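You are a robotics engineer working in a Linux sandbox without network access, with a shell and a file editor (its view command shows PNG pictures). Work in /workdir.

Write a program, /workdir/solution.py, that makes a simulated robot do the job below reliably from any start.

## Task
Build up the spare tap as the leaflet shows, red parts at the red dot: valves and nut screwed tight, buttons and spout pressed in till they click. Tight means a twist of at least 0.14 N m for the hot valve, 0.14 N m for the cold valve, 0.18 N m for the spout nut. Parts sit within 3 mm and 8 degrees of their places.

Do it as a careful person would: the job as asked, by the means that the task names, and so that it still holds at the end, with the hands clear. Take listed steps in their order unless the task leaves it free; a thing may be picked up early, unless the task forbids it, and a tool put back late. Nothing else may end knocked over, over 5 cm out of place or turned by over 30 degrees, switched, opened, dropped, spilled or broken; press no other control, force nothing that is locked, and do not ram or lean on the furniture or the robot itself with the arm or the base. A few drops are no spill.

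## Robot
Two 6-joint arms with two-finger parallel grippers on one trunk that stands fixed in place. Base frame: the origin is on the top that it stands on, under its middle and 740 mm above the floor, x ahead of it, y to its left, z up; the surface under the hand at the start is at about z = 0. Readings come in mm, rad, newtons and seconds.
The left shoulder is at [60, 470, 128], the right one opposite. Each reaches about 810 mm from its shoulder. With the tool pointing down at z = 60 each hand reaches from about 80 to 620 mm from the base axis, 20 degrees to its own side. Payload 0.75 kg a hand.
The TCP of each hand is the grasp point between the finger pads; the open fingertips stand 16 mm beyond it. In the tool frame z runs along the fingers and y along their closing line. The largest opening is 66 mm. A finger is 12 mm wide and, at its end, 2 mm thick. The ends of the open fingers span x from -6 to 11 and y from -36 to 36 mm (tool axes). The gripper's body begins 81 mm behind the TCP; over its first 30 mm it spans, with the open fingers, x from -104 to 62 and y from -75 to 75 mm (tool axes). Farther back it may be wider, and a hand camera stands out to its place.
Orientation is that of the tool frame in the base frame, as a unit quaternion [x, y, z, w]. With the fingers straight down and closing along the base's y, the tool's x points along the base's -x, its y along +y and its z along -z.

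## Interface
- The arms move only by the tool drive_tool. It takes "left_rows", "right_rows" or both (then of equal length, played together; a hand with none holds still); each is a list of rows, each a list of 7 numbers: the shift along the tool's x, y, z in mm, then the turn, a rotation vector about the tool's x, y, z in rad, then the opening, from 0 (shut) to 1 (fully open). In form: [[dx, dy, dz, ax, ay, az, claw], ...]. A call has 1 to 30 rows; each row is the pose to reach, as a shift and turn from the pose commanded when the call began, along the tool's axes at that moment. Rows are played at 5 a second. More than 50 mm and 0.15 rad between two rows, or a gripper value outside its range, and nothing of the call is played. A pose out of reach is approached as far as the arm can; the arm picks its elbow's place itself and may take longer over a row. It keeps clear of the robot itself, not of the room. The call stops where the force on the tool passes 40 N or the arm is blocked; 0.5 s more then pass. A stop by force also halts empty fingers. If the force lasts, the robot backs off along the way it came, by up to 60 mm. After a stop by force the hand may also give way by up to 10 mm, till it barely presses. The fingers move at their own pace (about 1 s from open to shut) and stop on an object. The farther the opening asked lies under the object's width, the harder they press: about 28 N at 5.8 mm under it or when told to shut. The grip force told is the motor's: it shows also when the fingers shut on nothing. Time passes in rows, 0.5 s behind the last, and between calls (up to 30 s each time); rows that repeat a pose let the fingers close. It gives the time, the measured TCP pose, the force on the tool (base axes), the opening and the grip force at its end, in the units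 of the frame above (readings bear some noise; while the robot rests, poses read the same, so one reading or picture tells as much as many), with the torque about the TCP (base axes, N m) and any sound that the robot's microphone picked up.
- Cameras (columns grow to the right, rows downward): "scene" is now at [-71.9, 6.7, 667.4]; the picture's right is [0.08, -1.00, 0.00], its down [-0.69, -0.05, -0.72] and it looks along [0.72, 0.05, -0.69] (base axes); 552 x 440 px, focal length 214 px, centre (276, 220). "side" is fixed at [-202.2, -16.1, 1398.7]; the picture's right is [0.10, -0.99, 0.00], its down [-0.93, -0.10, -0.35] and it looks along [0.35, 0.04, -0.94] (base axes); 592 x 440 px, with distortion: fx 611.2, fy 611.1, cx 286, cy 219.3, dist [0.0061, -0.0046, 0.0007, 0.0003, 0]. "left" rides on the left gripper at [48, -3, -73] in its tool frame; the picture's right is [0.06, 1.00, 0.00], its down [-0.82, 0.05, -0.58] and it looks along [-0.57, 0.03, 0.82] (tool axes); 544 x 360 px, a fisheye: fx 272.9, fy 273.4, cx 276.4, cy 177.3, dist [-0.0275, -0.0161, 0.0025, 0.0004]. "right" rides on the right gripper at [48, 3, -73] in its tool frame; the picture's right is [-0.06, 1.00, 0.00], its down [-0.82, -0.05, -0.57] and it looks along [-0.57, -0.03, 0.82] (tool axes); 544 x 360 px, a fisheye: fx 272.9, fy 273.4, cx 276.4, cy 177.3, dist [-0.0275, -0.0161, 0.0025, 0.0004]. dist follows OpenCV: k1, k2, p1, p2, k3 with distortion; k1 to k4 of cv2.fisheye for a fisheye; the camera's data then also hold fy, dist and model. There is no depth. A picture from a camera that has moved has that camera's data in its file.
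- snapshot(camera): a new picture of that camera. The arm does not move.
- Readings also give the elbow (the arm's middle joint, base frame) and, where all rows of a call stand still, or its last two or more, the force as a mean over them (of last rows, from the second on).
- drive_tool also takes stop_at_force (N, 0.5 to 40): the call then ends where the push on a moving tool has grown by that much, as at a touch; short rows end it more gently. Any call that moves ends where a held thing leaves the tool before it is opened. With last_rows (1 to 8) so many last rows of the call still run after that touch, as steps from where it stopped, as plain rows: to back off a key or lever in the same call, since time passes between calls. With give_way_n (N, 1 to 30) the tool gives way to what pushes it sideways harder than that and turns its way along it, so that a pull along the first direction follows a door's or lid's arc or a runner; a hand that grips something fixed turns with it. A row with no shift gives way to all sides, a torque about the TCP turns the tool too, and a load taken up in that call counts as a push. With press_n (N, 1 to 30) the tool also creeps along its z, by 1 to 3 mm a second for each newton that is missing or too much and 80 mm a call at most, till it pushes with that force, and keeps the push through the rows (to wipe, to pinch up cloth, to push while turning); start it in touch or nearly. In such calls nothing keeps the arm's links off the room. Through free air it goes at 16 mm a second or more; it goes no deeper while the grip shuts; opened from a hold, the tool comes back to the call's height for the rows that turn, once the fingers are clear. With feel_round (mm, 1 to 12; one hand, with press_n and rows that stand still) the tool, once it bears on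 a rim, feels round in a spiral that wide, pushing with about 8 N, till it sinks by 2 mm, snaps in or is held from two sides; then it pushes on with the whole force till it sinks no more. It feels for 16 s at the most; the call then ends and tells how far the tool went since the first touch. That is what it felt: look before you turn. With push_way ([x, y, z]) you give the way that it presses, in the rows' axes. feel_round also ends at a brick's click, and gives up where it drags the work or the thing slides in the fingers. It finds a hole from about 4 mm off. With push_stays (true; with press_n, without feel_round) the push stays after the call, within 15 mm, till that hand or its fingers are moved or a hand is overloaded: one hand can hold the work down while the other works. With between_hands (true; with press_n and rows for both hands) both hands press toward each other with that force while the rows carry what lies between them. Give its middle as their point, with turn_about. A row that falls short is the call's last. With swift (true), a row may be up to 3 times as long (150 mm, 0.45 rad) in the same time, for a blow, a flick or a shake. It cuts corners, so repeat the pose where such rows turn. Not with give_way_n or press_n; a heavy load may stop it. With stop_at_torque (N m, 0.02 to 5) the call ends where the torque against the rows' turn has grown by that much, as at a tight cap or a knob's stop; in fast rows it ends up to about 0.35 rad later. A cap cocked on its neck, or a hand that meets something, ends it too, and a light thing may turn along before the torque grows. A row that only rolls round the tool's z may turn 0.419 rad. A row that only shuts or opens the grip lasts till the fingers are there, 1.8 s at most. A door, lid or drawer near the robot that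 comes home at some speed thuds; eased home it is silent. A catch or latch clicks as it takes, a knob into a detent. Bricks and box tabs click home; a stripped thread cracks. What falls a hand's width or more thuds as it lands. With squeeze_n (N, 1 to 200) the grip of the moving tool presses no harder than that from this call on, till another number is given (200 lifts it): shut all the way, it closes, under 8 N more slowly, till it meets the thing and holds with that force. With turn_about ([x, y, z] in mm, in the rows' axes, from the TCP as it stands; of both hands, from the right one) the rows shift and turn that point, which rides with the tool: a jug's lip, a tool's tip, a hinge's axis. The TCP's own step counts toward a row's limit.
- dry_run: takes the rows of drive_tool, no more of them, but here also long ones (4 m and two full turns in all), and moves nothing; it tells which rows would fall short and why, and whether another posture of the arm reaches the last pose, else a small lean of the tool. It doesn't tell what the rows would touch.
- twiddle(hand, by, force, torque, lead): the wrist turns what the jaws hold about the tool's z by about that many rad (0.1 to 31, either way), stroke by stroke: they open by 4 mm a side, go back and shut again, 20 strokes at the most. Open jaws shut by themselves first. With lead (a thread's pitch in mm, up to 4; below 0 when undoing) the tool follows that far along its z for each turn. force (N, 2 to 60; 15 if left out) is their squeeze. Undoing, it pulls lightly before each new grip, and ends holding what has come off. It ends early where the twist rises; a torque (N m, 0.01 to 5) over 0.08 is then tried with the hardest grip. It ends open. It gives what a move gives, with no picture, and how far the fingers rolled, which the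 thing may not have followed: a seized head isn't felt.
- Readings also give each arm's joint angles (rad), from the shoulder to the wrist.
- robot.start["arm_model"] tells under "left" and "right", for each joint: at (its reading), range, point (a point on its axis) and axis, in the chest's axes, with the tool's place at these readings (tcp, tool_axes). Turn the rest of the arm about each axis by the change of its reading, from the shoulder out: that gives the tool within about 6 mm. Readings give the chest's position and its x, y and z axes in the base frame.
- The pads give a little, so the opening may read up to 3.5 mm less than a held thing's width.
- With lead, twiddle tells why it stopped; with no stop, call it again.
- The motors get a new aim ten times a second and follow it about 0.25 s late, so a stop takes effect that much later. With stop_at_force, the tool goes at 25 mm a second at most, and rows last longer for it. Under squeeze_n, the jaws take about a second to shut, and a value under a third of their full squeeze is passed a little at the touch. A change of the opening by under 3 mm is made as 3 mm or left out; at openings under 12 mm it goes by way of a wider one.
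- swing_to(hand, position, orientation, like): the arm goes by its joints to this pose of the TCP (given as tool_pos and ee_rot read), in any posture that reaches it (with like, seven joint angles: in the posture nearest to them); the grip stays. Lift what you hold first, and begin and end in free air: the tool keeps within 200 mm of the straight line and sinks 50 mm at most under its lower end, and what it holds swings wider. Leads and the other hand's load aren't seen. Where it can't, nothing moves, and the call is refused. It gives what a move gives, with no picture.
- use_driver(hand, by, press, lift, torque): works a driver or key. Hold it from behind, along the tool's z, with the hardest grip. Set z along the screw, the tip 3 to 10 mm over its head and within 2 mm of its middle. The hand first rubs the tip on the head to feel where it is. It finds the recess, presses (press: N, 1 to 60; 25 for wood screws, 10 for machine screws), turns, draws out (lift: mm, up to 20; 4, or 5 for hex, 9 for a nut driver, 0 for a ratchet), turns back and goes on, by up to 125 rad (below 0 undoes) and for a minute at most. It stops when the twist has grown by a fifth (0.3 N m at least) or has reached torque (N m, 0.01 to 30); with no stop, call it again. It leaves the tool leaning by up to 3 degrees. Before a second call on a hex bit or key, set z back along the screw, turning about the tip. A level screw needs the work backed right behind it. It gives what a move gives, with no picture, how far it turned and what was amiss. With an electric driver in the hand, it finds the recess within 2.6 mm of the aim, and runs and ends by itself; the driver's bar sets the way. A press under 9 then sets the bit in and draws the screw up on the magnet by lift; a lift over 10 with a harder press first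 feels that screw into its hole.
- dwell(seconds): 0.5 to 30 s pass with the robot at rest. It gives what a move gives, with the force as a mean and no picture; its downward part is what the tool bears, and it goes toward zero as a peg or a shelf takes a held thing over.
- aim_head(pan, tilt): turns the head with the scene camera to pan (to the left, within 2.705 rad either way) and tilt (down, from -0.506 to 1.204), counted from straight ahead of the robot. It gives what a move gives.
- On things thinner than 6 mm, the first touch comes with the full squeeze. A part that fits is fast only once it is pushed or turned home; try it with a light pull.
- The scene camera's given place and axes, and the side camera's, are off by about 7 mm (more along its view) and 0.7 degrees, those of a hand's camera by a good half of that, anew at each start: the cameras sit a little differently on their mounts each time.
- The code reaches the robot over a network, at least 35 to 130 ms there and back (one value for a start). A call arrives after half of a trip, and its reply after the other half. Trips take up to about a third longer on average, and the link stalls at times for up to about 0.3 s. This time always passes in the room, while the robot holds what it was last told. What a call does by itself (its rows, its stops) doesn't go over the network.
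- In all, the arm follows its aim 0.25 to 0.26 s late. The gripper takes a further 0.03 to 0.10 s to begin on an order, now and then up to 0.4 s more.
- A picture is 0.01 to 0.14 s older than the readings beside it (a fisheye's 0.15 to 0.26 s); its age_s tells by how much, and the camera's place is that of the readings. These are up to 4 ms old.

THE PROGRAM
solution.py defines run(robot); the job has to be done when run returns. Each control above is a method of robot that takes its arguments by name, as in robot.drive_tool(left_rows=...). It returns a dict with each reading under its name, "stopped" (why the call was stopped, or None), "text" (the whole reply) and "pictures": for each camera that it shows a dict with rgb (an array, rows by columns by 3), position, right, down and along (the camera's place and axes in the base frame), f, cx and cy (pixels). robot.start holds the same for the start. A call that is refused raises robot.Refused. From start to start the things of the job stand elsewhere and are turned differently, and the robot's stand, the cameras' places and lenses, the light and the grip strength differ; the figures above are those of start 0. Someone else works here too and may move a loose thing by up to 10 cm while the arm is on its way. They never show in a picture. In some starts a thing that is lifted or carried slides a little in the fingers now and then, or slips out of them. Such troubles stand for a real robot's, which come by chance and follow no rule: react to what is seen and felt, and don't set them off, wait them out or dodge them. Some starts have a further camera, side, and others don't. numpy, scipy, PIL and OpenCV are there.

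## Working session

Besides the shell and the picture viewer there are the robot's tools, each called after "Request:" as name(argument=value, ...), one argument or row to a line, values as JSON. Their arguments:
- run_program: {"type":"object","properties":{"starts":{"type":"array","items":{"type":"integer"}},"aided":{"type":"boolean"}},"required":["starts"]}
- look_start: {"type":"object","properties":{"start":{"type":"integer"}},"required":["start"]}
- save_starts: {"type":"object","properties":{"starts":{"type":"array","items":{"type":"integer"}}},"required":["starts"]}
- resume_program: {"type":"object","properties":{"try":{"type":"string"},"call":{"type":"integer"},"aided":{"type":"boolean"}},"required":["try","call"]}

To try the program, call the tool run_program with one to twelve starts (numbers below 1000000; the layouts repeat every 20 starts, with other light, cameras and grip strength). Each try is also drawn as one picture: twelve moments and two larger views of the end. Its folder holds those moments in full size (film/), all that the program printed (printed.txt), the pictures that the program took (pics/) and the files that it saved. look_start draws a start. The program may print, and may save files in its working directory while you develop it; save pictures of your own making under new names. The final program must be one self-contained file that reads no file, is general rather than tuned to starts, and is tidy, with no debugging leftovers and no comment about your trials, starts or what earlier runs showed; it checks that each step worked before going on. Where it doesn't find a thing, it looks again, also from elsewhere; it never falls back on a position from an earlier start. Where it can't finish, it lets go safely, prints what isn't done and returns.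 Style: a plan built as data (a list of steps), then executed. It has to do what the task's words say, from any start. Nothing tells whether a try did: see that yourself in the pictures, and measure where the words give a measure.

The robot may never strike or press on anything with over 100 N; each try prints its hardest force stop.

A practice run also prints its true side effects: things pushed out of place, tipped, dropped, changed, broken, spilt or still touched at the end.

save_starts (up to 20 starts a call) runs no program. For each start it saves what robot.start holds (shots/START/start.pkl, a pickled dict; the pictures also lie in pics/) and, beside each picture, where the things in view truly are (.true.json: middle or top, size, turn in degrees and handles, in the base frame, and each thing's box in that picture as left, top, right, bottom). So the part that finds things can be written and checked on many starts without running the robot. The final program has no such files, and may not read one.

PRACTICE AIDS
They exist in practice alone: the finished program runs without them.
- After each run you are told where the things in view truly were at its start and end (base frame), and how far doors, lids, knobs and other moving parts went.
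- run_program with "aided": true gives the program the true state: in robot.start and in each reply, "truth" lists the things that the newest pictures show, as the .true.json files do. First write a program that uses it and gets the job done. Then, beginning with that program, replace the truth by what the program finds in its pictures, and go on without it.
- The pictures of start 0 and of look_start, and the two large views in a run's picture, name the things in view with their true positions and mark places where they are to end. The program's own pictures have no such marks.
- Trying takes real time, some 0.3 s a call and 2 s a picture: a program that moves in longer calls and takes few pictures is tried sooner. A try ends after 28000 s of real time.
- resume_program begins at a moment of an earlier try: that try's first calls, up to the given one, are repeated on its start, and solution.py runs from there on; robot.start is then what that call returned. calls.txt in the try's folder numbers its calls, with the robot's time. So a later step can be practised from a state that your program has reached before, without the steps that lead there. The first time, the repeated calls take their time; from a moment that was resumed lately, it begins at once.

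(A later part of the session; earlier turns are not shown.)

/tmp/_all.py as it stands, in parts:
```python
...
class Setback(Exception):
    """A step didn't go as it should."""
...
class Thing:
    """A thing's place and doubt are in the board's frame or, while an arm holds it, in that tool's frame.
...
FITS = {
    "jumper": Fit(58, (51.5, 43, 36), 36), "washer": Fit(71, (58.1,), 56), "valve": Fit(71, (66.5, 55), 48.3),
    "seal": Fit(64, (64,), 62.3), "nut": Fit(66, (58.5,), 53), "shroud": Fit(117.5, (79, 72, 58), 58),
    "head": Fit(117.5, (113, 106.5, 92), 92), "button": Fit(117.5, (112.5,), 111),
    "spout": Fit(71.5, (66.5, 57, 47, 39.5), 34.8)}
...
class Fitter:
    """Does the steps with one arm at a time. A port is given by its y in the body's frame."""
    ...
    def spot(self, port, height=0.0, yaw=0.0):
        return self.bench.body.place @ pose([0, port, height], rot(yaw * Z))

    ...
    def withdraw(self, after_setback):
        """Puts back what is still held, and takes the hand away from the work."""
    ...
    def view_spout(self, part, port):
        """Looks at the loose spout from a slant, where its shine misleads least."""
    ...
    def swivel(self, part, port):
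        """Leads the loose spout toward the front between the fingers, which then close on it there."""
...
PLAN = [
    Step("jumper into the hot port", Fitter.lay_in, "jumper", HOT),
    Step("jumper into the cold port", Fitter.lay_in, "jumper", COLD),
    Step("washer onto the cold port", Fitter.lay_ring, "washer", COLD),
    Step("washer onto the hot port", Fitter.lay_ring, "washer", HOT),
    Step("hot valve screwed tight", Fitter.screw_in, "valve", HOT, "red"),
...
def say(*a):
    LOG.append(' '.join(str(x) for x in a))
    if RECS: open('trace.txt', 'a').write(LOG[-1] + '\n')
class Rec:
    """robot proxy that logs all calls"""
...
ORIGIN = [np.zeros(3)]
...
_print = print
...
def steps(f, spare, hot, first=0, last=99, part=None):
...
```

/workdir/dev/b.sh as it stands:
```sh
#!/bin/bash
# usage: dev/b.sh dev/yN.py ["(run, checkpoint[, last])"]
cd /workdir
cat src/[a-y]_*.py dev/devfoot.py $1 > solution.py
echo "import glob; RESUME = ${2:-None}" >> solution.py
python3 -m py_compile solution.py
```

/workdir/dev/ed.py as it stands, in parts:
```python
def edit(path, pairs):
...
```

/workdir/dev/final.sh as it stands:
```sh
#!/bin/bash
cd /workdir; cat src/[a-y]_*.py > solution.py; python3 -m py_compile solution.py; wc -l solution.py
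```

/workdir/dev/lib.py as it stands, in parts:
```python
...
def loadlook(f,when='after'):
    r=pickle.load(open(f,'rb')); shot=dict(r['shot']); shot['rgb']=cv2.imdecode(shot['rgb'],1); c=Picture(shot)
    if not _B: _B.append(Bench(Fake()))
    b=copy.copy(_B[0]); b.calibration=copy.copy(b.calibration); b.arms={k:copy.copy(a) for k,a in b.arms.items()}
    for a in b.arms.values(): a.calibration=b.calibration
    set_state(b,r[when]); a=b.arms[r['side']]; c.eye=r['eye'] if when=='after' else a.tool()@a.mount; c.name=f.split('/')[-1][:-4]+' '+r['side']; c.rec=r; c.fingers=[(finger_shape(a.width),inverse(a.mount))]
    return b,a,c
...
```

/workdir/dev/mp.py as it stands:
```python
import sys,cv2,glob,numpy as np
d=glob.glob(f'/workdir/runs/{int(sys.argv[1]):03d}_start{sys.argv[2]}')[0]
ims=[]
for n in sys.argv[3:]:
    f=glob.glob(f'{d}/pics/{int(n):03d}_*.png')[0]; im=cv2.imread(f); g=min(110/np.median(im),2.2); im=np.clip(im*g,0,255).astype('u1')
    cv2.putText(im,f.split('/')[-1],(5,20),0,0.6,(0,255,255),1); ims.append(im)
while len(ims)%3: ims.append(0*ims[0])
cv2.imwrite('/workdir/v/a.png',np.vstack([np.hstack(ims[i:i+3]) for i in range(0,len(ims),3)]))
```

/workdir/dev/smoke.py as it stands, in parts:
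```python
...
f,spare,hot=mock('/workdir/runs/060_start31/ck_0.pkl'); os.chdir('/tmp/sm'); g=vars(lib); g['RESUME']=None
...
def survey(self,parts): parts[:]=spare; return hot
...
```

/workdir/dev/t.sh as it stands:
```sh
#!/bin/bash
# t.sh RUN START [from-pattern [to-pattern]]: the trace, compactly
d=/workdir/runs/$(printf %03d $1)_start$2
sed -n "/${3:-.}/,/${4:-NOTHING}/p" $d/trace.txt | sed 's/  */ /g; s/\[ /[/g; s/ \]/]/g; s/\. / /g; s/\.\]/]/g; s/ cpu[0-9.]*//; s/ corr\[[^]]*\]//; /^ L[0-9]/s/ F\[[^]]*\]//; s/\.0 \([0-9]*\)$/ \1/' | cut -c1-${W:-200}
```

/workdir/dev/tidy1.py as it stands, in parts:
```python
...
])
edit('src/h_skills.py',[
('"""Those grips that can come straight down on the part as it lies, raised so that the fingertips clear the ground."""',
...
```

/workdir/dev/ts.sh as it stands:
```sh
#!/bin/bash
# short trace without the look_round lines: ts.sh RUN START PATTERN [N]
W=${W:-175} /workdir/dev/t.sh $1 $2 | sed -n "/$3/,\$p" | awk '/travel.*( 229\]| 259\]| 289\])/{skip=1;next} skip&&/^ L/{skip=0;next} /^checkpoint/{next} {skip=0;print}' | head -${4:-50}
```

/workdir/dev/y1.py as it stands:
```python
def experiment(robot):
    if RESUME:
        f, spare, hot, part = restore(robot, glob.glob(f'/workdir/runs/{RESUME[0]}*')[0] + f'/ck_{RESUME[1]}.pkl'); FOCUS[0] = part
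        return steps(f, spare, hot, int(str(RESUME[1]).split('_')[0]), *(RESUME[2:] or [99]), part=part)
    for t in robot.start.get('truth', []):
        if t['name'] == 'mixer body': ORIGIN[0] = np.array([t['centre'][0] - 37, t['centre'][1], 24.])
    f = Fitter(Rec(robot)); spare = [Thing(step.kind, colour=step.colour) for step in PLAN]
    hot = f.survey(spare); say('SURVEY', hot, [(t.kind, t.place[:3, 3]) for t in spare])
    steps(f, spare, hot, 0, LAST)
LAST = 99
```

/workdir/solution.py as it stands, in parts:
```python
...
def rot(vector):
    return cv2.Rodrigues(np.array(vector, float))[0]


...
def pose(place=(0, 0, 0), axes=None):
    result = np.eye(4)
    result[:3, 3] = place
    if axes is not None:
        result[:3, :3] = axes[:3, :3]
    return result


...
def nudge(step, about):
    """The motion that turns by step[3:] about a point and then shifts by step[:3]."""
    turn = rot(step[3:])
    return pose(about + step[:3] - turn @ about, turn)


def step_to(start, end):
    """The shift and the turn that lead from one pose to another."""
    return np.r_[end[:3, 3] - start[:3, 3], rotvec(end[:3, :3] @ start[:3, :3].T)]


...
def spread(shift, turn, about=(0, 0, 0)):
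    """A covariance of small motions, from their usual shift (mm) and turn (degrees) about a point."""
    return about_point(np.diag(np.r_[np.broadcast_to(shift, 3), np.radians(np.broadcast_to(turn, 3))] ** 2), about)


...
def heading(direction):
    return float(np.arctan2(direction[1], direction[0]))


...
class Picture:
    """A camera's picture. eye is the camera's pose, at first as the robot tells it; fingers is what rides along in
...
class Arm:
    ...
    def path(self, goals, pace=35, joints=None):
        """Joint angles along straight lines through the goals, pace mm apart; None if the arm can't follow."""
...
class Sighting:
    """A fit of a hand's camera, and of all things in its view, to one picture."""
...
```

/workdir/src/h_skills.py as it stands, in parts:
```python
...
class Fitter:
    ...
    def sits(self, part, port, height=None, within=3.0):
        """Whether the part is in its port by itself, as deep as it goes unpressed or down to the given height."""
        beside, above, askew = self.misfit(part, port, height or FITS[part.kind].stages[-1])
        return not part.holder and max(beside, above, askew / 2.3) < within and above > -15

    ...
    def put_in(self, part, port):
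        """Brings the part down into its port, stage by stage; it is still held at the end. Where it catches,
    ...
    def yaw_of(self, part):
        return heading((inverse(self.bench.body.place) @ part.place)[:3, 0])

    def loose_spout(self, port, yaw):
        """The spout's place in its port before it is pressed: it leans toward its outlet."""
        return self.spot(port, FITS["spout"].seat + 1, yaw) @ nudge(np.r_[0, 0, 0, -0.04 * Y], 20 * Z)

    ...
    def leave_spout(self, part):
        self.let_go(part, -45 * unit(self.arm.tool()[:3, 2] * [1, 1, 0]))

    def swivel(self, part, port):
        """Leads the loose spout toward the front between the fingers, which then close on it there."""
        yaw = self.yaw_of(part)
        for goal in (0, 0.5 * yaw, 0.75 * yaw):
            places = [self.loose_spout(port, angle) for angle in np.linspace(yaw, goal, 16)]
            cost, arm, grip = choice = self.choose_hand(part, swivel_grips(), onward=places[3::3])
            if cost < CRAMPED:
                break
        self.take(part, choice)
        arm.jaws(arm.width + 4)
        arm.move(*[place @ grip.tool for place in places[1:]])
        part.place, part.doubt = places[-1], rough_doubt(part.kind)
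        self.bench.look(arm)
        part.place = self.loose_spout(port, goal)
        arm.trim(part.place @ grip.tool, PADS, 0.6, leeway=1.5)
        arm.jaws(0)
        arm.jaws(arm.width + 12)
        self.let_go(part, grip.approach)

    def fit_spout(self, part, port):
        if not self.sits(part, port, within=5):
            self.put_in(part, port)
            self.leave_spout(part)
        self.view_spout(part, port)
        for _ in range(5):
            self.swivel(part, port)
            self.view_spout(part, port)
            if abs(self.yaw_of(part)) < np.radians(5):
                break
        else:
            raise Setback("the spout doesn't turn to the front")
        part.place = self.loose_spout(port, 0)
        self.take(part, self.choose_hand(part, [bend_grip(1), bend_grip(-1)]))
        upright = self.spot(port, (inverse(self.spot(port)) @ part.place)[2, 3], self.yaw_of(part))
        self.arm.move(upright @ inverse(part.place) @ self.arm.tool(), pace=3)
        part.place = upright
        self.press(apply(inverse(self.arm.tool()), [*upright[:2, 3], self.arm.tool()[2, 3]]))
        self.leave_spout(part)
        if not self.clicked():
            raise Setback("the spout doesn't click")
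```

View /workdir/v/a.png

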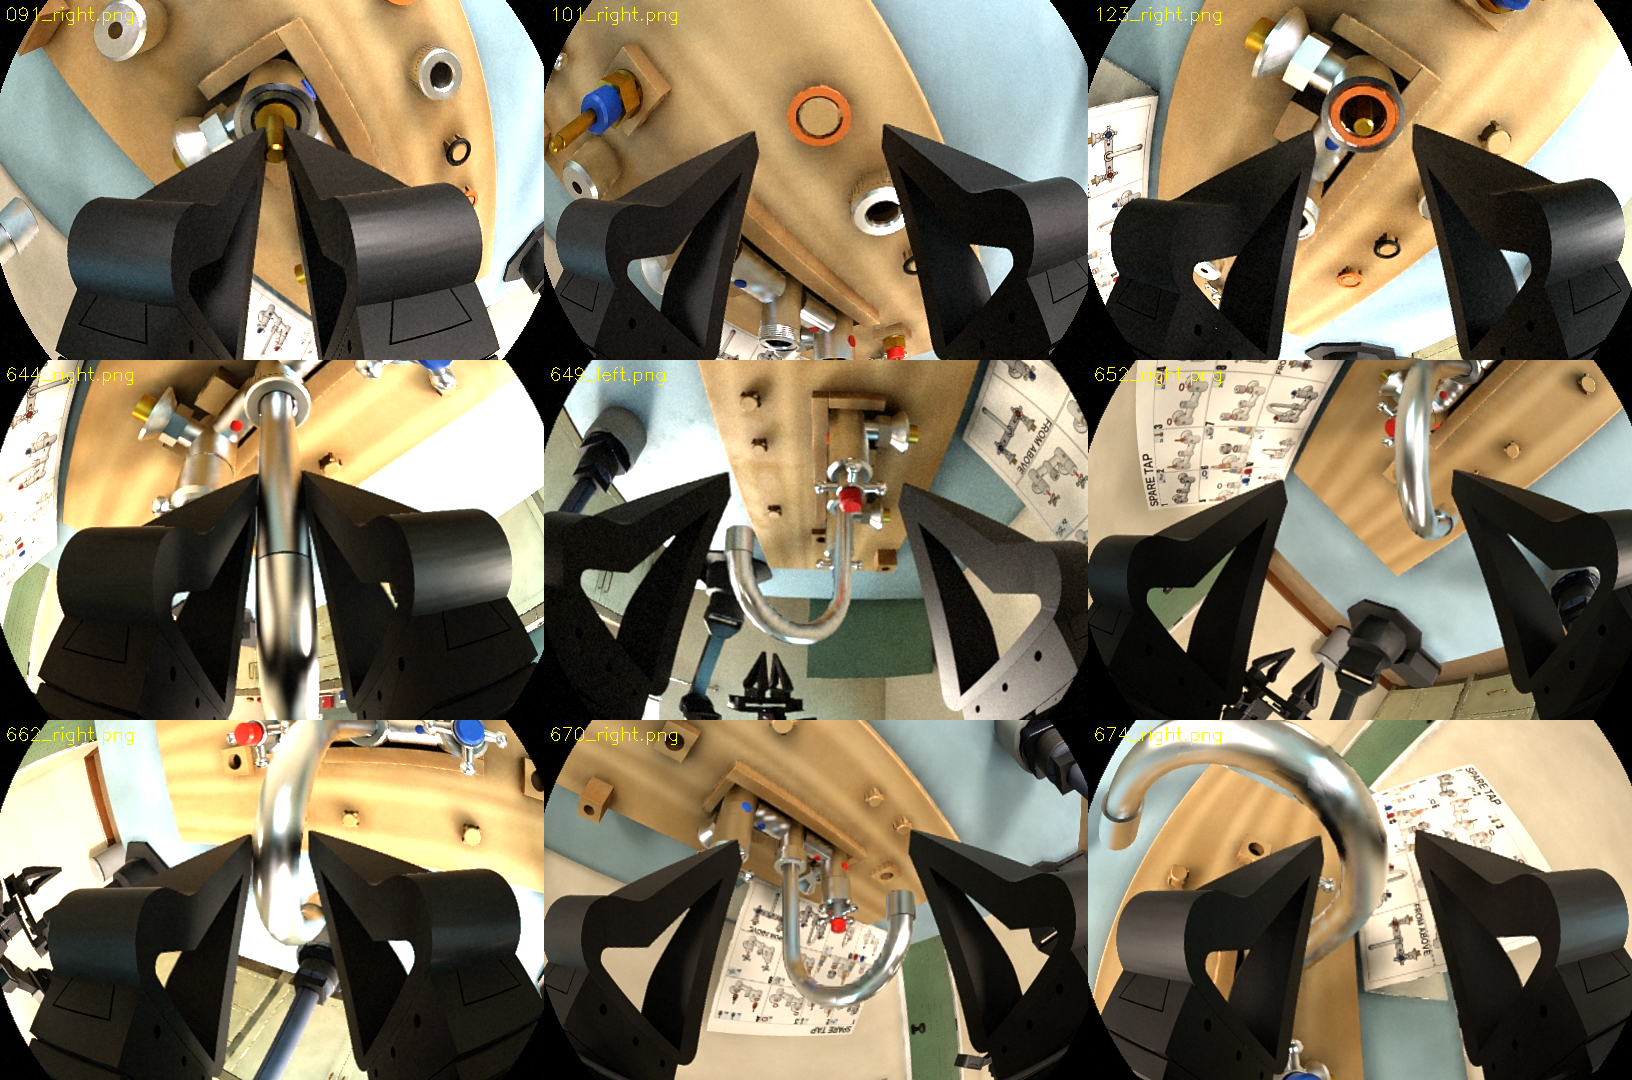

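```bash
cd /workdir; cat > dev/y5.py <<'E'
def experiment(robot):
    for t in robot.start.get('truth', []):
        if t['name'] == 'mixer body': ORIGIN[0] = np.array([t['centre'][0] - 37, t['centre'][1], 24.])
    f = Fitter(Rec(robot)); spare = [Thing(step.kind, colour=step.colour) for step in PLAN]
    hot = f.survey(spare); part = spare[-1]
    steps(f, spare, hot, 0, 99)
    say('STEP 15 extra'); off = [0]
    Fitter.loose_spout = lambda s, port, yaw: s.spot(port, FITS['spout'].seat, yaw + off[0])
    yaw_of_ = Fitter.yaw_of; Fitter.yaw_of = lambda s, p: yaw_of_(s, p) - off[0]
    for off[0] in (0.1, 0):
        f.view_spout(part, 0); f.swivel(part, 0)
    f.view_spout(part, 0); f.withdraw(False)
E
dev/b.sh dev/y5.py; cd dev; cat smoke.py | head -20; export OMP_NUM_THREADS=1 OPENBLAS_NUM_THREADS=1; timeout 400 python3 smoke.py y5.py 2>&1 | tail -4
```

```text
from mock import *
f,spare,hot=mock('/workdir/runs/060_start31/ck_0.pkl'); os.chdir('/tmp/sm'); g=vars(lib); g['RESUME']=None
exec(open('/workdir/dev/'+sys.argv[1]).read(),g)
def survey(self,parts): parts[:]=spare; return hot
def init(self,robot): self.__dict__=f.__dict__
def find_again(self,p,port): p.lost=False
Fitter.survey=survey; Fitter.__init__=init; Fitter.find_again=find_again; g['run'](Fake())
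c0 done 10 looks
c0 wall 52 cpu 53
```

Request:
run_program(
  starts=[228,517,248],
  aided=true,
)

```text
start 228: the program ran to its end; ended at 1242 s after 685 calls; force stops 0; side effects: mx spout is still touched; picture: runs/079_start228/film.png
truly, at the start (base frame, mm): valve jumper middle [223.0, 90.0, 42.0], turned -90.0 degrees; fibre washer middle [223.0, 30.0, 35.0], turned -90.0 degrees; valve shroud middle [368.0, 95.0, 41.0], turned -90.0 degrees; cross head middle [338.0, 190.0, 33.0], turned -110.0 degrees; valve jumper middle [223.0, -230.0, 42.0], turned -90.0 degrees; fibre washer middle [223.0, -170.0, 35.0], turned -90.0 degrees; valve shroud middle [368.0, -235.0, 41.0], turned -90.0 degrees; cross head middle [338.0, -330.0, 33.0], turned -70.0 degrees; spout seal middle [223.0, -35.0, 36.0], turned -90.0 degrees; hot valve middle [298.0, 105.0, 60.0], turned -90.0 degrees; index button middle [253.0, 175.0, 30.0], turned -90.0 degrees; cold valve middle [298.0, -245.0, 60.0], turned -90.0 degrees; index button middle [253.0, -315.0, 30.0], turned -90.0 degrees; spout nut middle [223.0, -105.0, 33.0], turned -90.0 degrees; swan neck spout middle [425.0, -255.0, 117.0], turned -180.0 degrees; mixer body middle [350.0, -70.0, 56.0], turned -90.0 degrees
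truly, at the end (base frame, mm): valve jumper middle [323.0, 4.0, 79.0], turned -74.0 degrees; fibre washer middle [323.0, 3.0, 83.0], turned -53.0 degrees; valve shroud middle [322.0, 3.0, 101.0], turned -137.0 degrees; cross head middle [322.0, 3.0, 127.0], turned -89.0 degrees; valve jumper middle [325.0, -146.0, 78.0], turned -90.0 degrees; fibre washer middle [323.0, -146.0, 81.0], turned -104.0 degrees; valve shroud middle [324.0, -147.0, 99.0], turned -164.0 degrees; cross head middle [323.0, -147.0, 125.0], turned 1.0 degrees; spout seal middle [323.0, -71.0, 89.0], turned -105.0 degrees; hot valve middle [322.0, 4.0, 108.0], turned -100.0 degrees; index button middle [322.0, 3.0, 143.0], turned -119.0 degrees; cold valve middle [323.0, -146.0, 106.0], turned -74.0 degrees; index button middle [323.0, -147.0, 142.0], turned -104.0 degrees; spout nut middle [323.0, -71.0, 85.0], turned -108.0 degrees; swan neck spout middle [266.0, -73.0, 154.0], turned -89.0 degrees; mixer body middle [349.0, -71.0, 57.0], turned -90.0 degrees
c293 spout nut screwed tight: the right arm stopped: stopped in row 7 (right hand): the held thing left the tool; the commanded pose is now the measured one
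c660 done 192 looks
c685 vel(part, 0)
                           
  File "solution.py", line 2189, in swivel
    arm.trim(part.place @ grip.tool, PADS, 0.6, leeway=1.5)
    
  File "solution.py", line 2352, in g
    r = f(self, *a, **k); say(f'    {name}', show(self, r, *a, **k)); return r
  File "solution.py", line 922, in trim
    raise Setback(f"something is in the {self.side} hand's way")
<run_path>.Setback: something is in the right hand's way

c685 wall 2598 cpu 238

start 517: the program ran to its end; ended at 1260 s after 707 calls; force stops 0; side effects: mx spout is still touched; picture: runs/079_start517/film.png
truly, at the start (base frame, mm): valve jumper middle [223.0, 140.0, 42.0], turned -90.0 degrees; fibre washer middle [223.0, 80.0, 35.0], turned -90.0 degrees; valve shroud middle [368.0, 145.0, 41.0], turned -90.0 degrees; cross head middle [338.0, 240.0, 33.0], turned -110.0 degrees; valve jumper middle [223.0, -180.0, 42.0], turned -90.0 degrees; fibre washer middle [223.0, -120.0, 35.0], turned -90.0 degrees; valve shroud middle [368.0, -185.0, 41.0], turned -90.0 degrees; cross head middle [338.0, -280.0, 33.0], turned -70.0 degrees; spout seal middle [223.0, 15.0, 36.0], turned -90.0 degrees; hot valve middle [298.0, 155.0, 60.0], turned -90.0 degrees; index button middle [253.0, 225.0, 30.0], turned -90.0 degrees; cold valve middle [298.0, -195.0, 60.0], turned -90.0 degrees; index button middle [253.0, -265.0, 30.0], turned -90.0 degrees; spout nut middle [223.0, -55.0, 33.0], turned -90.0 degrees; swan neck spout middle [425.0, -205.0, 117.0], turned -180.0 degrees; mixer body middle [350.0, -20.0, 56.0], turned -90.0 degrees
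truly, at the end (base frame, mm): valve jumper middle [321.0, 52.0, 84.0], turned -90.0 degrees; fibre washer middle [322.0, 52.0, 88.0], turned -76.0 degrees; valve shroud middle [322.0, 52.0, 105.0], turned -120.0 degrees; cross head middle [322.0, 51.0, 131.0], turned -89.0 degrees; valve jumper middle [324.0, -97.0, 78.0], turned -95.0 degrees; fibre washer middle [323.0, -97.0, 82.0], turned -105.0 degrees; valve shroud middle [323.0, -98.0, 100.0], turned -119.0 degrees; cross head middle [323.0, -98.0, 126.0], turned 2.0 degrees; spout seal middle [322.0, -22.0, 91.0], turned -105.0 degrees; hot valve middle [321.0, 52.0, 112.0], turned -104.0 degrees; index button middle [321.0, 50.0, 148.0], turned -75.0 degrees; cold valve middle [323.0, -98.0, 107.0], turned -73.0 degrees; index button middle [322.0, -100.0, 142.0], turned -103.0 degrees; spout nut middle [322.0, -22.0, 88.0], turned -94.0 degrees; swan neck spout middle [265.0, -24.0, 156.0], turned -91.0 degrees; mixer body middle [349.0, -21.0, 60.0], turned -89.0 degrees
c317 spout nut screwed tight: the nut isn't where it was
c681 done 190 looks
c707 vel(part, 0)
                           
  File "solution.py", line 2189, in swivel
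    arm.trim(part.place @ grip.tool, PADS, 0.6, leeway=1.5)
    
  File "solution.py", line 2352, in g
    r = f(self, *a, **k); say(f'    {name}', show(self, r, *a, **k)); return r
  File "solution.py", line 922, in trim
    raise Setback(f"something is in the {self.side} hand's way")
<run_path>.Setback: something is in the right hand's way

c707 wall 2635 cpu 235

start 248: the program ran to its end; ended at 1188 s after 711 calls; force stops 0; side effects: mx spout is still touched; picture: runs/079_start248/film.png
truly, at the start (base frame, mm): valve jumper middle [223.0, 90.0, 42.0], turned -90.0 degrees; fibre washer middle [223.0, 30.0, 35.0], turned -90.0 degrees; valve shroud middle [368.0, 95.0, 41.0], turned -90.0 degrees; cross head middle [338.0, 190.0, 33.0], turned -110.0 degrees; valve jumper middle [223.0, -230.0, 42.0], turned -90.0 degrees; fibre washer middle [223.0, -170.0, 35.0], turned -90.0 degrees; valve shroud middle [368.0, -235.0, 41.0], turned -90.0 degrees; cross head middle [338.0, -330.0, 33.0], turned -70.0 degrees; spout seal middle [223.0, -35.0, 36.0], turned -90.0 degrees; hot valve middle [298.0, 105.0, 60.0], turned -90.0 degrees; index button middle [253.0, 175.0, 30.0], turned -90.0 degrees; cold valve middle [298.0, -245.0, 60.0], turned -90.0 degrees; index button middle [253.0, -315.0, 30.0], turned -90.0 degrees; spout nut middle [223.0, -105.0, 33.0], turned -90.0 degrees; swan neck spout middle [425.0, -255.0, 117.0], turned 180.0 degrees; mixer body middle [350.0, -70.0, 56.0], turned -90.0 degrees
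truly, at the end (base frame, mm): valve jumper middle [323.0, 4.0, 78.0], turned -89.0 degrees; fibre washer middle [322.0, 4.0, 82.0], turned -164.0 degrees; valve shroud middle [323.0, 3.0, 100.0], turned -120.0 degrees; cross head middle [323.0, 4.0, 126.0], turned -89.0 degrees; valve jumper middle [324.0, -146.0, 78.0], turned -89.0 degrees; fibre washer middle [324.0, -146.0, 81.0], turned -89.0 degrees; valve shroud middle [323.0, -147.0, 99.0], turned 166.0 degrees; cross head middle [323.0, -147.0, 125.0], turned 1.0 degrees; spout seal middle [324.0, -71.0, 88.0], turned -105.0 degrees; hot valve middle [323.0, 4.0, 107.0], turned -104.0 degrees; index button middle [323.0, 4.0, 142.0], turned -73.0 degrees; cold valve middle [324.0, -146.0, 106.0], turned -74.0 degrees; index button middle [324.0, -146.0, 141.0], turned -104.0 degrees; spout nut middle [323.0, -71.0, 85.0], turned 162.0 degrees; swan neck spout middle [267.0, -73.0, 154.0], turned -89.0 degrees; mixer body middle [350.0, -71.0, 56.0], turned -90.0 degrees
c686 done 179 looks
c711 vel(part, 0)
                           
  File "solution.py", line 2189, in swivel
    arm.trim(part.place @ grip.tool, PADS, 0.6, leeway=1.5)
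    
  File "solution.py", line 2352, in g
    r = f(self, *a, **k); say(f'    {name}', show(self, r, *a, **k)); return r
  File "solution.py", line 922, in trim
    raise Setback(f"something is in the {self.side} hand's way")
<run_path>.Setback: something is in the right hand's way

c711 wall 2764 cpu 203
```

```bash
cd /workdir; cp dev/final_v2.py solution.py; W=135 dev/ts.sh 79 228 "STEP 14" 200 | grep -v "travel\|bear\|peck" | tail -44
```

```text
 L181 r c592 m0.28 | spout m0.26/230 at[111.3 -244.9 50] tilt[-0.9 1.6] yaw-89 hand[36.1 0.4 99.7] true[109 -186 141] -178 3
 L182 r c594 m0.23 | spout m0.22/230 at[7.6 -2.5 87.6] tilt[-0.1 -0.1] yaw-45 hand[36.3 0.2 99.6] true[-33 37 181] -134 1
 L183 r c596 m0.24 | spout m0.22/230 at[9.8 0.3 81.2] tilt[-0.1 -0.3] yaw-45 hand[36.3 0.3 99.5] true[-31 40 174] -134 1
 L184 r c601 m0.26 | spout m0.23/206 at[10.8 -0.8 40.4] tilt[-0.5 0.1] yaw-46 hand[36.6 0.3 99.2] true[-30 40 133] -135 1
 L185 l c606 m0.20 | spout m0.18/182 at[10.5 -0.7 36.1] tilt[-1.9 1.2] yaw-45 true[-32 41 128] -134 2
 choose_hand 236 right lean30 spare50 own165
 L186 r c609 m0.26 | spout m0.27/122 at[8.2 -0.4 36.3] tilt[-0.9 1.1] yaw-45 true[-32 41 128] -134 2
 L187 r c611 m0.24 | spout m0.23/172 at[8.3 -0.8 36.4] tilt[-1 1.3] yaw-45 true[-32 41 128] -134 2
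 trim None c612 miss[0.9 -0.2 -1]
 jaws 0 -> 17.0 grip 10.1
 jaws 21.0 -> 21.1 grip 0.2
 L188 r c618 m0.18 | spout m0.21/170 at[0.3 -4.7 35.8] tilt[1.5 0.8] yaw-6 true[-49 6 128] -98 2
 trim None c620 miss[-0.4 0 -0]
 jaws 0 -> 17.1 grip 9.8
 jaws 29.1 -> 29.0 grip 0.1
 L189 r c628 m0.19 | spout m0.23/184 at[10.7 -0 35.9] tilt[-2.2 0.2] yaw-1 true[-49 0 129] -90 2
 choose_hand 137 right lean78 spare20 own0
 L190 r c630 m0.28 | spout m0.30/203 at[9.6 0.3 35.7] tilt[-1.6 -0.3] yaw-0 true[-49 0 129] -90 2
 L191 r c632 m0.23 | spout m0.23/237 at[9.5 0.3 35.7] tilt[-1.5 -0.3] yaw-0 true[-49 0 129] -90 2
 trim None c640 miss[0.5 -0.8 -1.4]
 jaws 0 -> 16.8 grip 33.5
 [654 drive_tool] heard: snap
PRINT done 192 looks
STEP 15 extra
 L192 r c662 m0.19 | spout m0.23/183 at[9.8 0.1 34.7] tilt[-0.1 0.3] yaw0 true[-46 -1 129] -90 0
 choose_hand 14 right lean0 spare50 own0
 L193 r c664 m0.22 | spout m0.23/109 at[7.8 -0.7 34.5] tilt[2 0.4] yaw1 true[-46 -1 129] -90 0
 L194 r c666 m0.22 | spout m0.23/143 at[2.6 -1.6 34.6] tilt[4.2 0.6] yaw0 true[-46 -1 129] -90 0
 trim None c667 miss[0.7 -0.2 1.1]
 jaws 0 -> 16.7 grip 10.1
 jaws 20.7 -> 20.7 grip 0.0
 L195 r c673 m0.24 | spout m0.21/141 at[2.9 -0.9 34.8] tilt[4.1 0.4] yaw1 true[-47 -1 129] -89 0
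PRINT vel(part, 0)
 
 File "solution.py", line 2189, in swivel
 arm.trim(part.place @ grip.tool, PADS, 0.6, leeway=1.5)
 
 File "solution.py", line 2352, in g
 r = f(self, *a, **k); say(f' {name}', show(self, r, *a, **k)); return r
 File "solution.py", line 922, in trim
 raise Setback(f"something is in the {self.side} hand's way")
<run_path>.Setback: something is in the right hand's way

PRINT wall 2598 238
```

```bash
cd /workdir; cmp solution.py dev/final_v2.py && echo "solution is v2"; for s in 517 248; do W=125 dev/ts.sh 79 $s "STEP 14" 200 | grep -v "travel\|bear\|peck\|jaws\|choose" | sed -n '/STEP 15/{n;p;q};p' | tail -10; done; cd dev; export OMP_NUM_THREADS=1 OPENBLAS_NUM_THREADS=1; cat > /tmp/a.py <<'E'
import sys; sys.path.insert(0,'/workdir/dev')
from lib import *
import lib
for L,n in ((188,662),(189,670),(190,672),(191,674)):
    b,a,c=loadlook(f'/workdir/runs/079_start228/L{L}.pkl'); p=[t for t in b.things if t.kind=='spout'][0]
    shot=dict(c.shot); shot['rgb']=cv2.imread(f'/workdir/runs/078_start228/pics/{n}_right.png')[...,::-1].copy(); c=Picture(shot)
    p.place=b.body.place@pose([0,0,35.8],rot(heading(p.place[:3,0])*Z))@nudge(np.r_[0,0,0,-0.04*Y],20*Z); p.doubt=spread([.5,.5,1.5],[1,1,8])
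    s=Sighting(b.things,a,c,spread(5,1.5)); W=s.places[p]
    lib._print(n,round(s.match,2),round(s.matches[p],2),W[:3,3],np.degrees(W[:2,2]),round(np.degrees(heading(W[:3,0])),1),step_to(s.expected,c.eye)[:3])
E
python3 /tmp/a.py
```

```text
solution is v2
 trim None c640 miss[-0.7 0.5 -0.8]
 L186 l c646 m0.19 | spout m0.23/158 at[6.6 -2.1 35.8] tilt[-1.9 0.3] yaw-3 true[-50 2 128] -93 3
 trim None c647 miss[0 -0.1 0.2]
 L187 l c655 m0.18 | spout m0.23/207 at[10.6 -0.2 35.9] tilt[-3 -0.5] yaw-2 true[-50 0 128] -91 3
 L188 l c657 m0.20 | spout m0.18/181 at[11.6 -5.3 36.2] tilt[-3.2 2] yaw-1 true[-50 0 128] -91 3
 L189 l c659 m0.20 | spout m0.18/218 at[10.9 -4.5 36.2] tilt[-2.8 1.7] yaw-1 true[-50 0 128] -91 3
 trim None c664 miss[-0.6 1 -1]
 [675 drive_tool] heard: snap
PRINT done 190 looks
 L190 l c683 m0.19 | spout m0.23/201 at[9.9 -0.2 34.2] tilt[-0.1 -0.4] yaw-2 true[-46 1 129] -92 0
 trim None c644 miss[0.7 0.9 0.7]
 L175 r c650 m0.29 | spout m0.23/92 at[9.1 -1.8 35.8] tilt[-2.1 1.5] yaw1 true[-48 1 129] -90 1
 trim None c651 miss[0.3 0.3 -0.6]
 L176 r c659 m0.18 | spout m0.20/188 at[10.4 -0 35.9] tilt[-1.7 0.2] yaw-1 true[-48 1 129] -90 1
 L177 r c661 m0.27 | spout m0.29/204 at[8.7 -0.5 35.4] tilt[-0.9 0.3] yaw-0 true[-48 1 129] -90 1
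 L178 r c663 m0.24 | spout m0.23/251 at[8.6 0.5 35.4] tilt[-0.8 0] yaw-0 true[-48 1 129] -90 1
 trim None c667 miss[0.5 -0.3 -1.2]
 [680 drive_tool] heard: snap
PRINT done 179 looks
 L179 r c688 m0.19 | spout m0.21/185 at[9.6 0.1 34.6] tilt[-0 0.1] yaw1 true[-46 -1 129] -89 0
662 0.18 0.21 [10.6 -0.4 36.8] [-2.4 -0.8] -7.9 [ 3.   0.2 -2. ]
670 0.19 0.21 [10.6  0.  36.6] [-2.2  0.1] -4.3 [-0.9  0.7  3.2]
672 0.28 0.3 [10.6 -0.1 36.1] [-2.  -0.5] -3.6 [ 1.7 -1.2  0.9]
674 0.22 0.21 [10.7 -0.1 35.1] [-1.6 -0.6] -2.4 [-0.6  2.4 -2.6]
```

```bash
cd /workdir; W=125 dev/ts.sh 79 517 "STEP 7" 200 | grep -v "travel\|bear\|peck\|choose\|m0.00/0\|trim" | sed '/STEP 8/q' | grep -v " roll\| jaws" | head -24; W=125 dev/ts.sh 79 228 "STEP 7" 200 | grep -v "travel\|bear\|peck\|choose\|m0.00/0\|trim" | head -11; python3 dev/mp.py 78 228 55 57 60 2>&1 | tail -1;  ls runs/078_start228/pics | grep png | sed -n 18,30p | cut -c1-5 | tr '\n' ' '; echo; ls runs/078_start517/pics | grep png | sed -n 30,62p | cut -c1-5 | tr '\n' ' '
```

```text
STEP 7 spout nut screwed tight
 L98 r c317 m0.16 | nut m0.04/232 at[-90.2 -34 -0] tilt[-0 0] yaw-0 true[-62 -46 -0.2] -91 0
PRINT spout nut screwed tight: the nut isn't where it was
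 inspect True nut at[-62.1 -46.1 9.2] tilt0 m0.15/700 true(array([-62., -46., 9]), -91.0, 0)
 L110 r c348 m0.24 | nut m0.26/235 at[-62.1 -46.2 0.1] tilt[0 0.1] yaw54 true[-62 -46 -0.2] -91 0
 L111 r c350 m0.27 | nut m0.28/289 at[-62 -46.4 0.1] tilt[0 0.1] yaw54 true[-62 -46 -0.2] -91 0
 L112 r c353 m0.27 | nut m0.26/286 at[-62 -46.4 0.2] tilt[0.1 0.1] yaw54 true[-62 -46 -0.2] -91 0
 L113 r c355 m0.25 | nut m0.25/287 at[-62.2 -47 28.3] tilt[-0.9 0.3] yaw54 hand[2.4 -0.2 20.8] true[-62 -47 27.8] -91 0
 L114 r c357 m0.23 | nut m0.22/288 at[9 -1.6 83.5] tilt[-0.4 -0.2] yaw75 hand[2.3 -0.3 20.8] true[9 -2 82.8] -70 1
 L115 r c359 m0.26 | nut m0.25/289 at[10.3 1.2 68.1] tilt[-0.1 0.1] yaw75 hand[2.3 -0.3 20.8] true[10 1 66.8] -70 1
 L116 r c361 m0.24 | nut m0.22/291 at[9.7 -0.3 57.9] tilt[-0.3 0.3] yaw75 hand[2.3 -0.3 20.1] true[10 0 56.8] -67 0
 L117 r c365 m0.23 | nut m0.28/288 at[9.9 -0 57.1] tilt[0 -0.1] yaw-74 true[10 0 56.8] 154 0
 L118 r c373 m0.24 | nut m0.27/283 at[9.8 -0.1 55.9] tilt[0 -0.1] yaw-34 true[9 0 55.8] -161 0
 L119 r c382 m0.24 | nut m0.27/282 at[9.7 -0.1 54.5] tilt[0 -0.1] yaw5 true[10 0 53.8] -117 0
 L120 r c389 m0.24 | nut m0.27/280 at[9.7 -0.2 53.2] tilt[0 -0.1] yaw44 true[10 0 52.8] -77 0
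 L121 r c396 m0.24 | nut m0.25/282 at[9.6 -0.2 51.9] tilt[0 -0.1] yaw84 true[9 0 51.8] -27 0
 [400 drive_tool] stopped in row 5 (right hand): the torque grew by the amount asked; the commanded pose is now the measured 
 L122 r c403 m0.25 | nut m0.26/278 at[9.5 -0.2 51.5] tilt[0 -0.1] yaw26 true[9 0 50.8] -72 0
 L123 r c406 m0.24 | nut m0.26/288 at[9.5 -0.2 51.7] tilt[0 -0.1] yaw25 true[9 0 50.8] -72 0
 L124 r c427 m0.21 | nut m0.21/239 at[10 -0.1 52.8] tilt[0.1 -0.5] yaw25 true[10 0 50.8] -95 0
STEP 8 shroud over the cold valve
STEP 7 spout nut screwed tight
 L95 r c285 m0.24 | nut m0.28/233 at[-90.4 -34.9 -0.1] tilt[0 0] yaw0 true[-90 -35 -0.2] -90 0
 L96 r c287 m0.27 | nut m0.29/301 at[-90.4 -34.9 -0] tilt[-0.1 0.1] yaw0 true[-90 -35 -0.2] -90 0
 jaws 0 -> 35.3 grip 11.4
 L97 r c290 m0.27 | nut m0.27/295 at[-90.3 -35.4 -0] tilt[-0.4 0.2] yaw0 true[-90 -35 -0.2] -90 0
 L98 r c292 m0.22 | nut m0.32/300 at[-90.4 -36.3 28.5] tilt[-0.6 0.4] yaw0 hand[2.8 -0.2 21.2] true[-90 -36 27.8] -90 0
 [293 drive_tool] heard: thud | stopped in row 7 (right hand): the held thing left the tool; the commanded pose is now the me
PRINT spout nut screwed tight: the right arm stopped: stopped in row 7 (right hand): the held thing left the tool; the comman
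 jaws 0.0 -> 0.0 grip 0.2
 inspect True nut at[-90.1 -35.5 9.2] tilt0 m0.31/736 true(array([-90., -36., 9]), -89.0, 0)
 L110 r c325 m0.24 | nut m0.27/236 at[-90.4 -35.7 -0] tilt[-0.1 0] yaw-0 true[-90 -36 -0.2] -89 0
IndexError: list index out of range
044_r 048_l 050_l 053_l 056_l 058_l 061_l 063_l 066_l 068_l 073_l 080_l 082_l 
083_r 085_r 088_r 091_r 093_r 095_r 100_r 103_r 106_r 108_r 111_r 113_r 116_r 118_r 120_r 141_r 143_r 145_r 147_r 155_r 158_r 161_r 164_l 166_l 170_l 172_l 174_l 176_l 178_l 183_l 186_l 188_l 191_l 
```

```bash
cd /workdir; python3 dev/mp.py 78 228 61 63 66; cp v/a.png v/b.png; python3 dev/mp.py 78 517 116 120 141; python3 -c "
import cv2,numpy as np
cv2.imwrite('v/a.png',np.vstack([cv2.imread('v/b.png')[:260],cv2.imread('v/a.png')[:260]]))"
```

```text
(no output)
```

View /workdir/v/a.png

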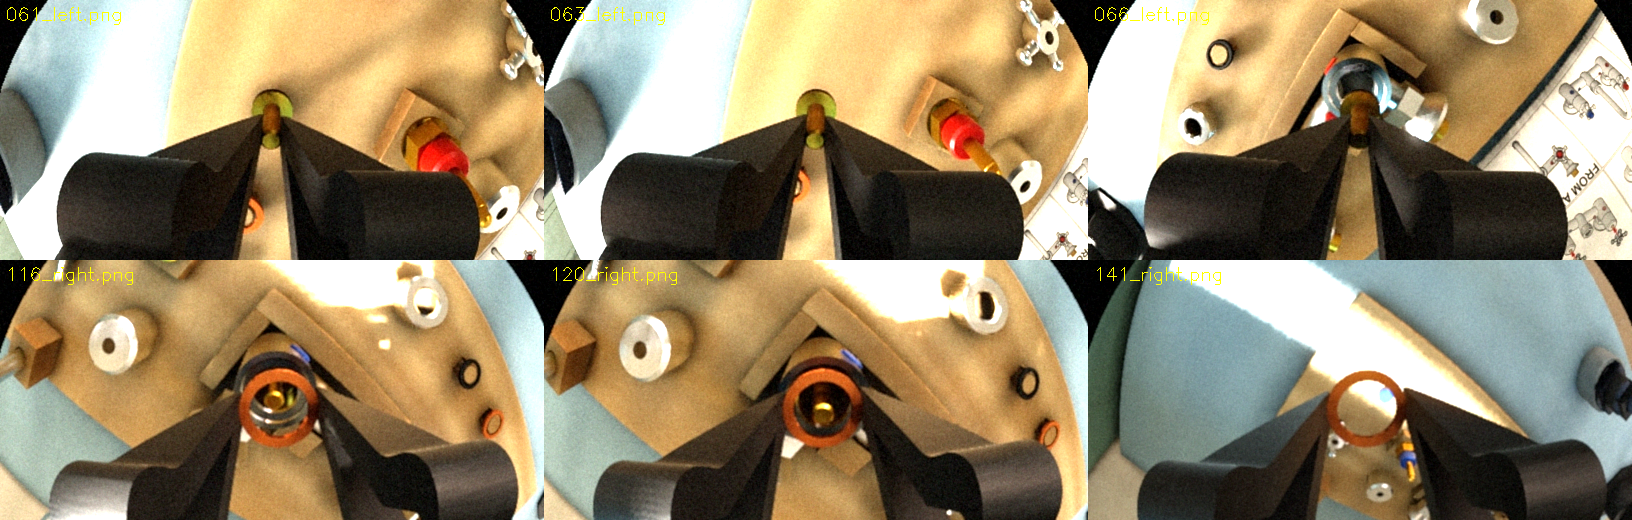

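```bash
cd /workdir; python3 - <<'E'
import sys; sys.path.insert(0,'dev'); from ed import edit
edit('src/h_skills.py',[
('''    def swivel(self, part, port):
        """Leads the loose spout toward the front between the fingers, which then close on it there."""
        yaw = self.yaw_of(part)
        for goal in (0, 0.5''','''    def swivel(self, part, port, aim):
        """Leads the loose spout toward a yaw between the fingers, which then close on it there."""
        yaw = self.yaw_of(part)
        for goal in (aim, 0.5'''),
(("    def fit_spout(","        part.place = self.loose_spout(port, 0)"),'''    def turn_to_front(self, part, port):
        """Turns the spout while it is loose, since the click makes it fast. Where it lags, the hand aims further."""
        aim = 0
        self.view_spout(part, port)
        for within in np.radians([1.8, 2.1, 2.4, 2.7, 3, 4, 5]):
            self.swivel(part, port, aim)
            self.view_spout(part, port)
            if abs(self.yaw_of(part)) < within:
                return
            aim = np.clip(aim - 0.6 * self.yaw_of(part), -0.05, 0.05)
        raise Setback("the spout doesn't turn to the front")

    def fit_spout(self, part, port):
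        if not self.sits(part, port, within=5):
            self.put_in(part, port)
            self.leave_spout(part)
        self.turn_to_front(part, port)
'''),
])
E
cp dev/y1.py dev/y6.py; cat >> dev/y6.py <<'E'
_swivel = Fitter.swivel; PUSH = [0.08, -0.075]
def swivel(self, part, port, aim):
    say('swivel aim', np.degrees(aim)); _swivel(self, part, port, aim if aim or not PUSH else PUSH.pop())
Fitter.swivel = swivel; _front = Fitter.turn_to_front
def front(self, part, port): _front(self, part, port); _front(self, part, port)
Fitter.turn_to_front = front
E
grep -h "checkpoint 14" runs/079_start228/trace.txt; cd dev; export OMP_NUM_THREADS=1 OPENBLAS_NUM_THREADS=1; timeout 400 python3 smoke.py y6.py 2>&1 | tail -3; cd ..; dev/b.sh dev/y6.py "('079_start228','14')"
```

```text
checkpoint 14 after call 581
c0 done 10 looks
c0 wall 56 cpu 59
```

Request:
resume_program(
  try="079_start228",
  call=581,
  aided=true,
)

```text
start 228: the program ran to its end; ended at 1384 s after 184 calls; force stops 0; side effects: none; picture: runs/080_start228/film.png
truly, at the start (base frame, mm): valve jumper middle [223.0, 90.0, 42.0], turned -90.0 degrees; fibre washer middle [223.0, 30.0, 35.0], turned -90.0 degrees; valve shroud middle [368.0, 95.0, 41.0], turned -90.0 degrees; cross head middle [338.0, 190.0, 33.0], turned -110.0 degrees; valve jumper middle [223.0, -230.0, 42.0], turned -90.0 degrees; fibre washer middle [223.0, -170.0, 35.0], turned -90.0 degrees; valve shroud middle [368.0, -235.0, 41.0], turned -90.0 degrees; cross head middle [338.0, -330.0, 33.0], turned -70.0 degrees; spout seal middle [223.0, -35.0, 36.0], turned -90.0 degrees; hot valve middle [298.0, 105.0, 60.0], turned -90.0 degrees; index button middle [253.0, 175.0, 30.0],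 turned -90.0 degrees; cold valve middle [298.0, -245.0, 60.0], turned -90.0 degrees; index button middle [253.0, -315.0, 30.0], turned -90.0 degrees; spout nut middle [223.0, -105.0, 33.0], turned -90.0 degrees; swan neck spout middle [425.0, -255.0, 117.0], turned -180.0 degrees; mixer body middle [350.0, -70.0, 56.0], turned -90.0 degrees
truly, at the end (base frame, mm): valve jumper middle [324.0, 4.0, 78.0], turned -75.0 degrees; fibre washer middle [323.0, 4.0, 81.0], turned -54.0 degrees; valve shroud middle [323.0, 4.0, 99.0], turned -137.0 degrees; cross head middle [324.0, 4.0, 125.0], turned -89.0 degrees; valve jumper middle [324.0, -145.0, 78.0], turned -91.0 degrees; fibre washer middle [322.0, -146.0, 81.0], turned -105.0 degrees; valve shroud middle [323.0, -146.0, 99.0], turned -165.0 degrees; cross head middle [322.0, -146.0, 125.0], turned 0.0 degrees; spout seal middle [323.0, -70.0, 88.0], turned -106.0 degrees; hot valve middle [324.0, 5.0, 106.0], turned -100.0 degrees; index button middle [324.0, 5.0, 141.0], turned -120.0 degrees; cold valve middle [323.0, -145.0, 106.0], turned -75.0 degrees; index button middle [323.0, -145.0, 141.0], turned -105.0 degrees; spout nut middle [323.0, -70.0, 84.0], turned -109.0 degrees; swan neck spout middle [267.0, -70.0, 153.0], turned -91.0 degrees; mixer body middle [350.0, -71.0, 56.0], turned -90.0 degrees
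c765 done 213 looks
c765 wall 597 cpu 40
```

```bash
cd /workdir; dev/final.sh; W=125 dev/ts.sh 80 228 "STEP 14" 200 | grep -v "travel\|bear\|peck\|jaws\|choose\|trim" | tail -26; python3 dev/unused.py; awk 'length>120{print FILENAME": "FNR}' solution.py; diff solution.py dev/final_v2.py | grep -c '^[<>]'
```

```text
2282 solution.py
swivel aim 1.3299903890028395
 L194 r c653 m0.22 | spout m0.22/104 at[8.1 0.4 35.4] tilt[0.2 0.4] yaw3 true[-49 -3 129] -87 2
 L195 r c655 m0.21 | spout m0.22/140 at[2.1 -0.5 35.5] tilt[2.6 0.6] yaw3 true[-49 -3 129] -87 2
 L196 r c662 m0.26 | spout m0.26/135 at[2.3 -6.9 35.9] tilt[2.7 1.9] yaw0 true[-49 -2 129] -89 2
 L197 r c673 m0.19 | spout m0.23/182 at[10.8 -0.1 35.9] tilt[-2.3 0.1] yaw1 true[-49 -2 129] -88 2
 L198 r c675 m0.20 | spout m0.23/184 at[10.7 -0.1 35.8] tilt[-2.4 0.1] yaw1 true[-49 -2 129] -88 2
swivel aim 0.0
 L199 r c677 m0.22 | spout m0.22/107 at[8.8 -0.2 35.4] tilt[-0.1 0.4] yaw2 true[-49 -2 129] -88 2
 L200 r c679 m0.22 | spout m0.23/142 at[3 -1.1 35.5] tilt[2.2 0.7] yaw2 true[-49 -2 129] -88 2
 L201 r c686 m0.25 | spout m0.23/142 at[2.6 -5.2 35.9] tilt[2.6 1.9] yaw3 true[-49 -4 129] -86 2
 L202 r c697 m0.21 | spout m0.26/186 at[10.6 -0.1 35.7] tilt[-2.3 0.2] yaw4 true[-49 -5 129] -85 2
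swivel aim -2.602491845209376
 L203 r c699 m0.21 | spout m0.23/107 at[8.7 -0 35.4] tilt[-0.2 0.5] yaw5 true[-49 -5 129] -85 2
 L204 r c701 m0.21 | spout m0.21/141 at[2.3 -0.7 35.4] tilt[2.4 0.8] yaw5 true[-49 -5 129] -85 2
 L205 r c708 m0.26 | spout m0.26/135 at[1 -4.7 35.9] tilt[3.2 1.1] yaw-3 true[-49 1 129] -92 2
 L206 r c718 m0.20 | spout m0.22/182 at[10.5 -0.2 35.8] tilt[-2.2 0.1] yaw-3 true[-49 2 129] -92 2
swivel aim -0.9134463455519012
 L207 r c720 m0.21 | spout m0.22/104 at[8.3 -1 35.6] tilt[0 0.3] yaw-2 true[-49 2 129] -92 2
 L208 r c722 m0.22 | spout m0.24/139 at[3.1 -1.6 35.7] tilt[2.1 0.4] yaw-3 true[-49 2 129] -92 2
 L209 r c729 m0.26 | spout m0.25/138 at[3.3 -6.6 35.9] tilt[2.1 2] yaw-3 true[-49 2 129] -92 2
 L210 r c737 m0.20 | spout m0.24/186 at[10.4 0 35.8] tilt[-2.3 0.3] yaw-2 true[-49 2 129] -91 2
 L211 r c739 m0.29 | spout m0.30/196 at[8.9 0.3 35.8] tilt[-1.5 -0.1] yaw-1 true[-49 2 129] -91 2
 L212 r c741 m0.23 | spout m0.22/233 at[9 0.4 35.7] tilt[-1.6 0] yaw-1 true[-49 2 129] -91 2
 [759 drive_tool] heard: snap
PRINT done 213 looks
PRINT wall 597 40
arg edges spacing
arg handing_over _
27
```

```bash
cd /workdir; cp solution.py dev/final_v3.py; grep -c "development only" solution.py; ls -d runs/*_start{704,707,709,713,715,716,718,728,731,743,750,774} 2>/dev/null
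```

```text
0
```

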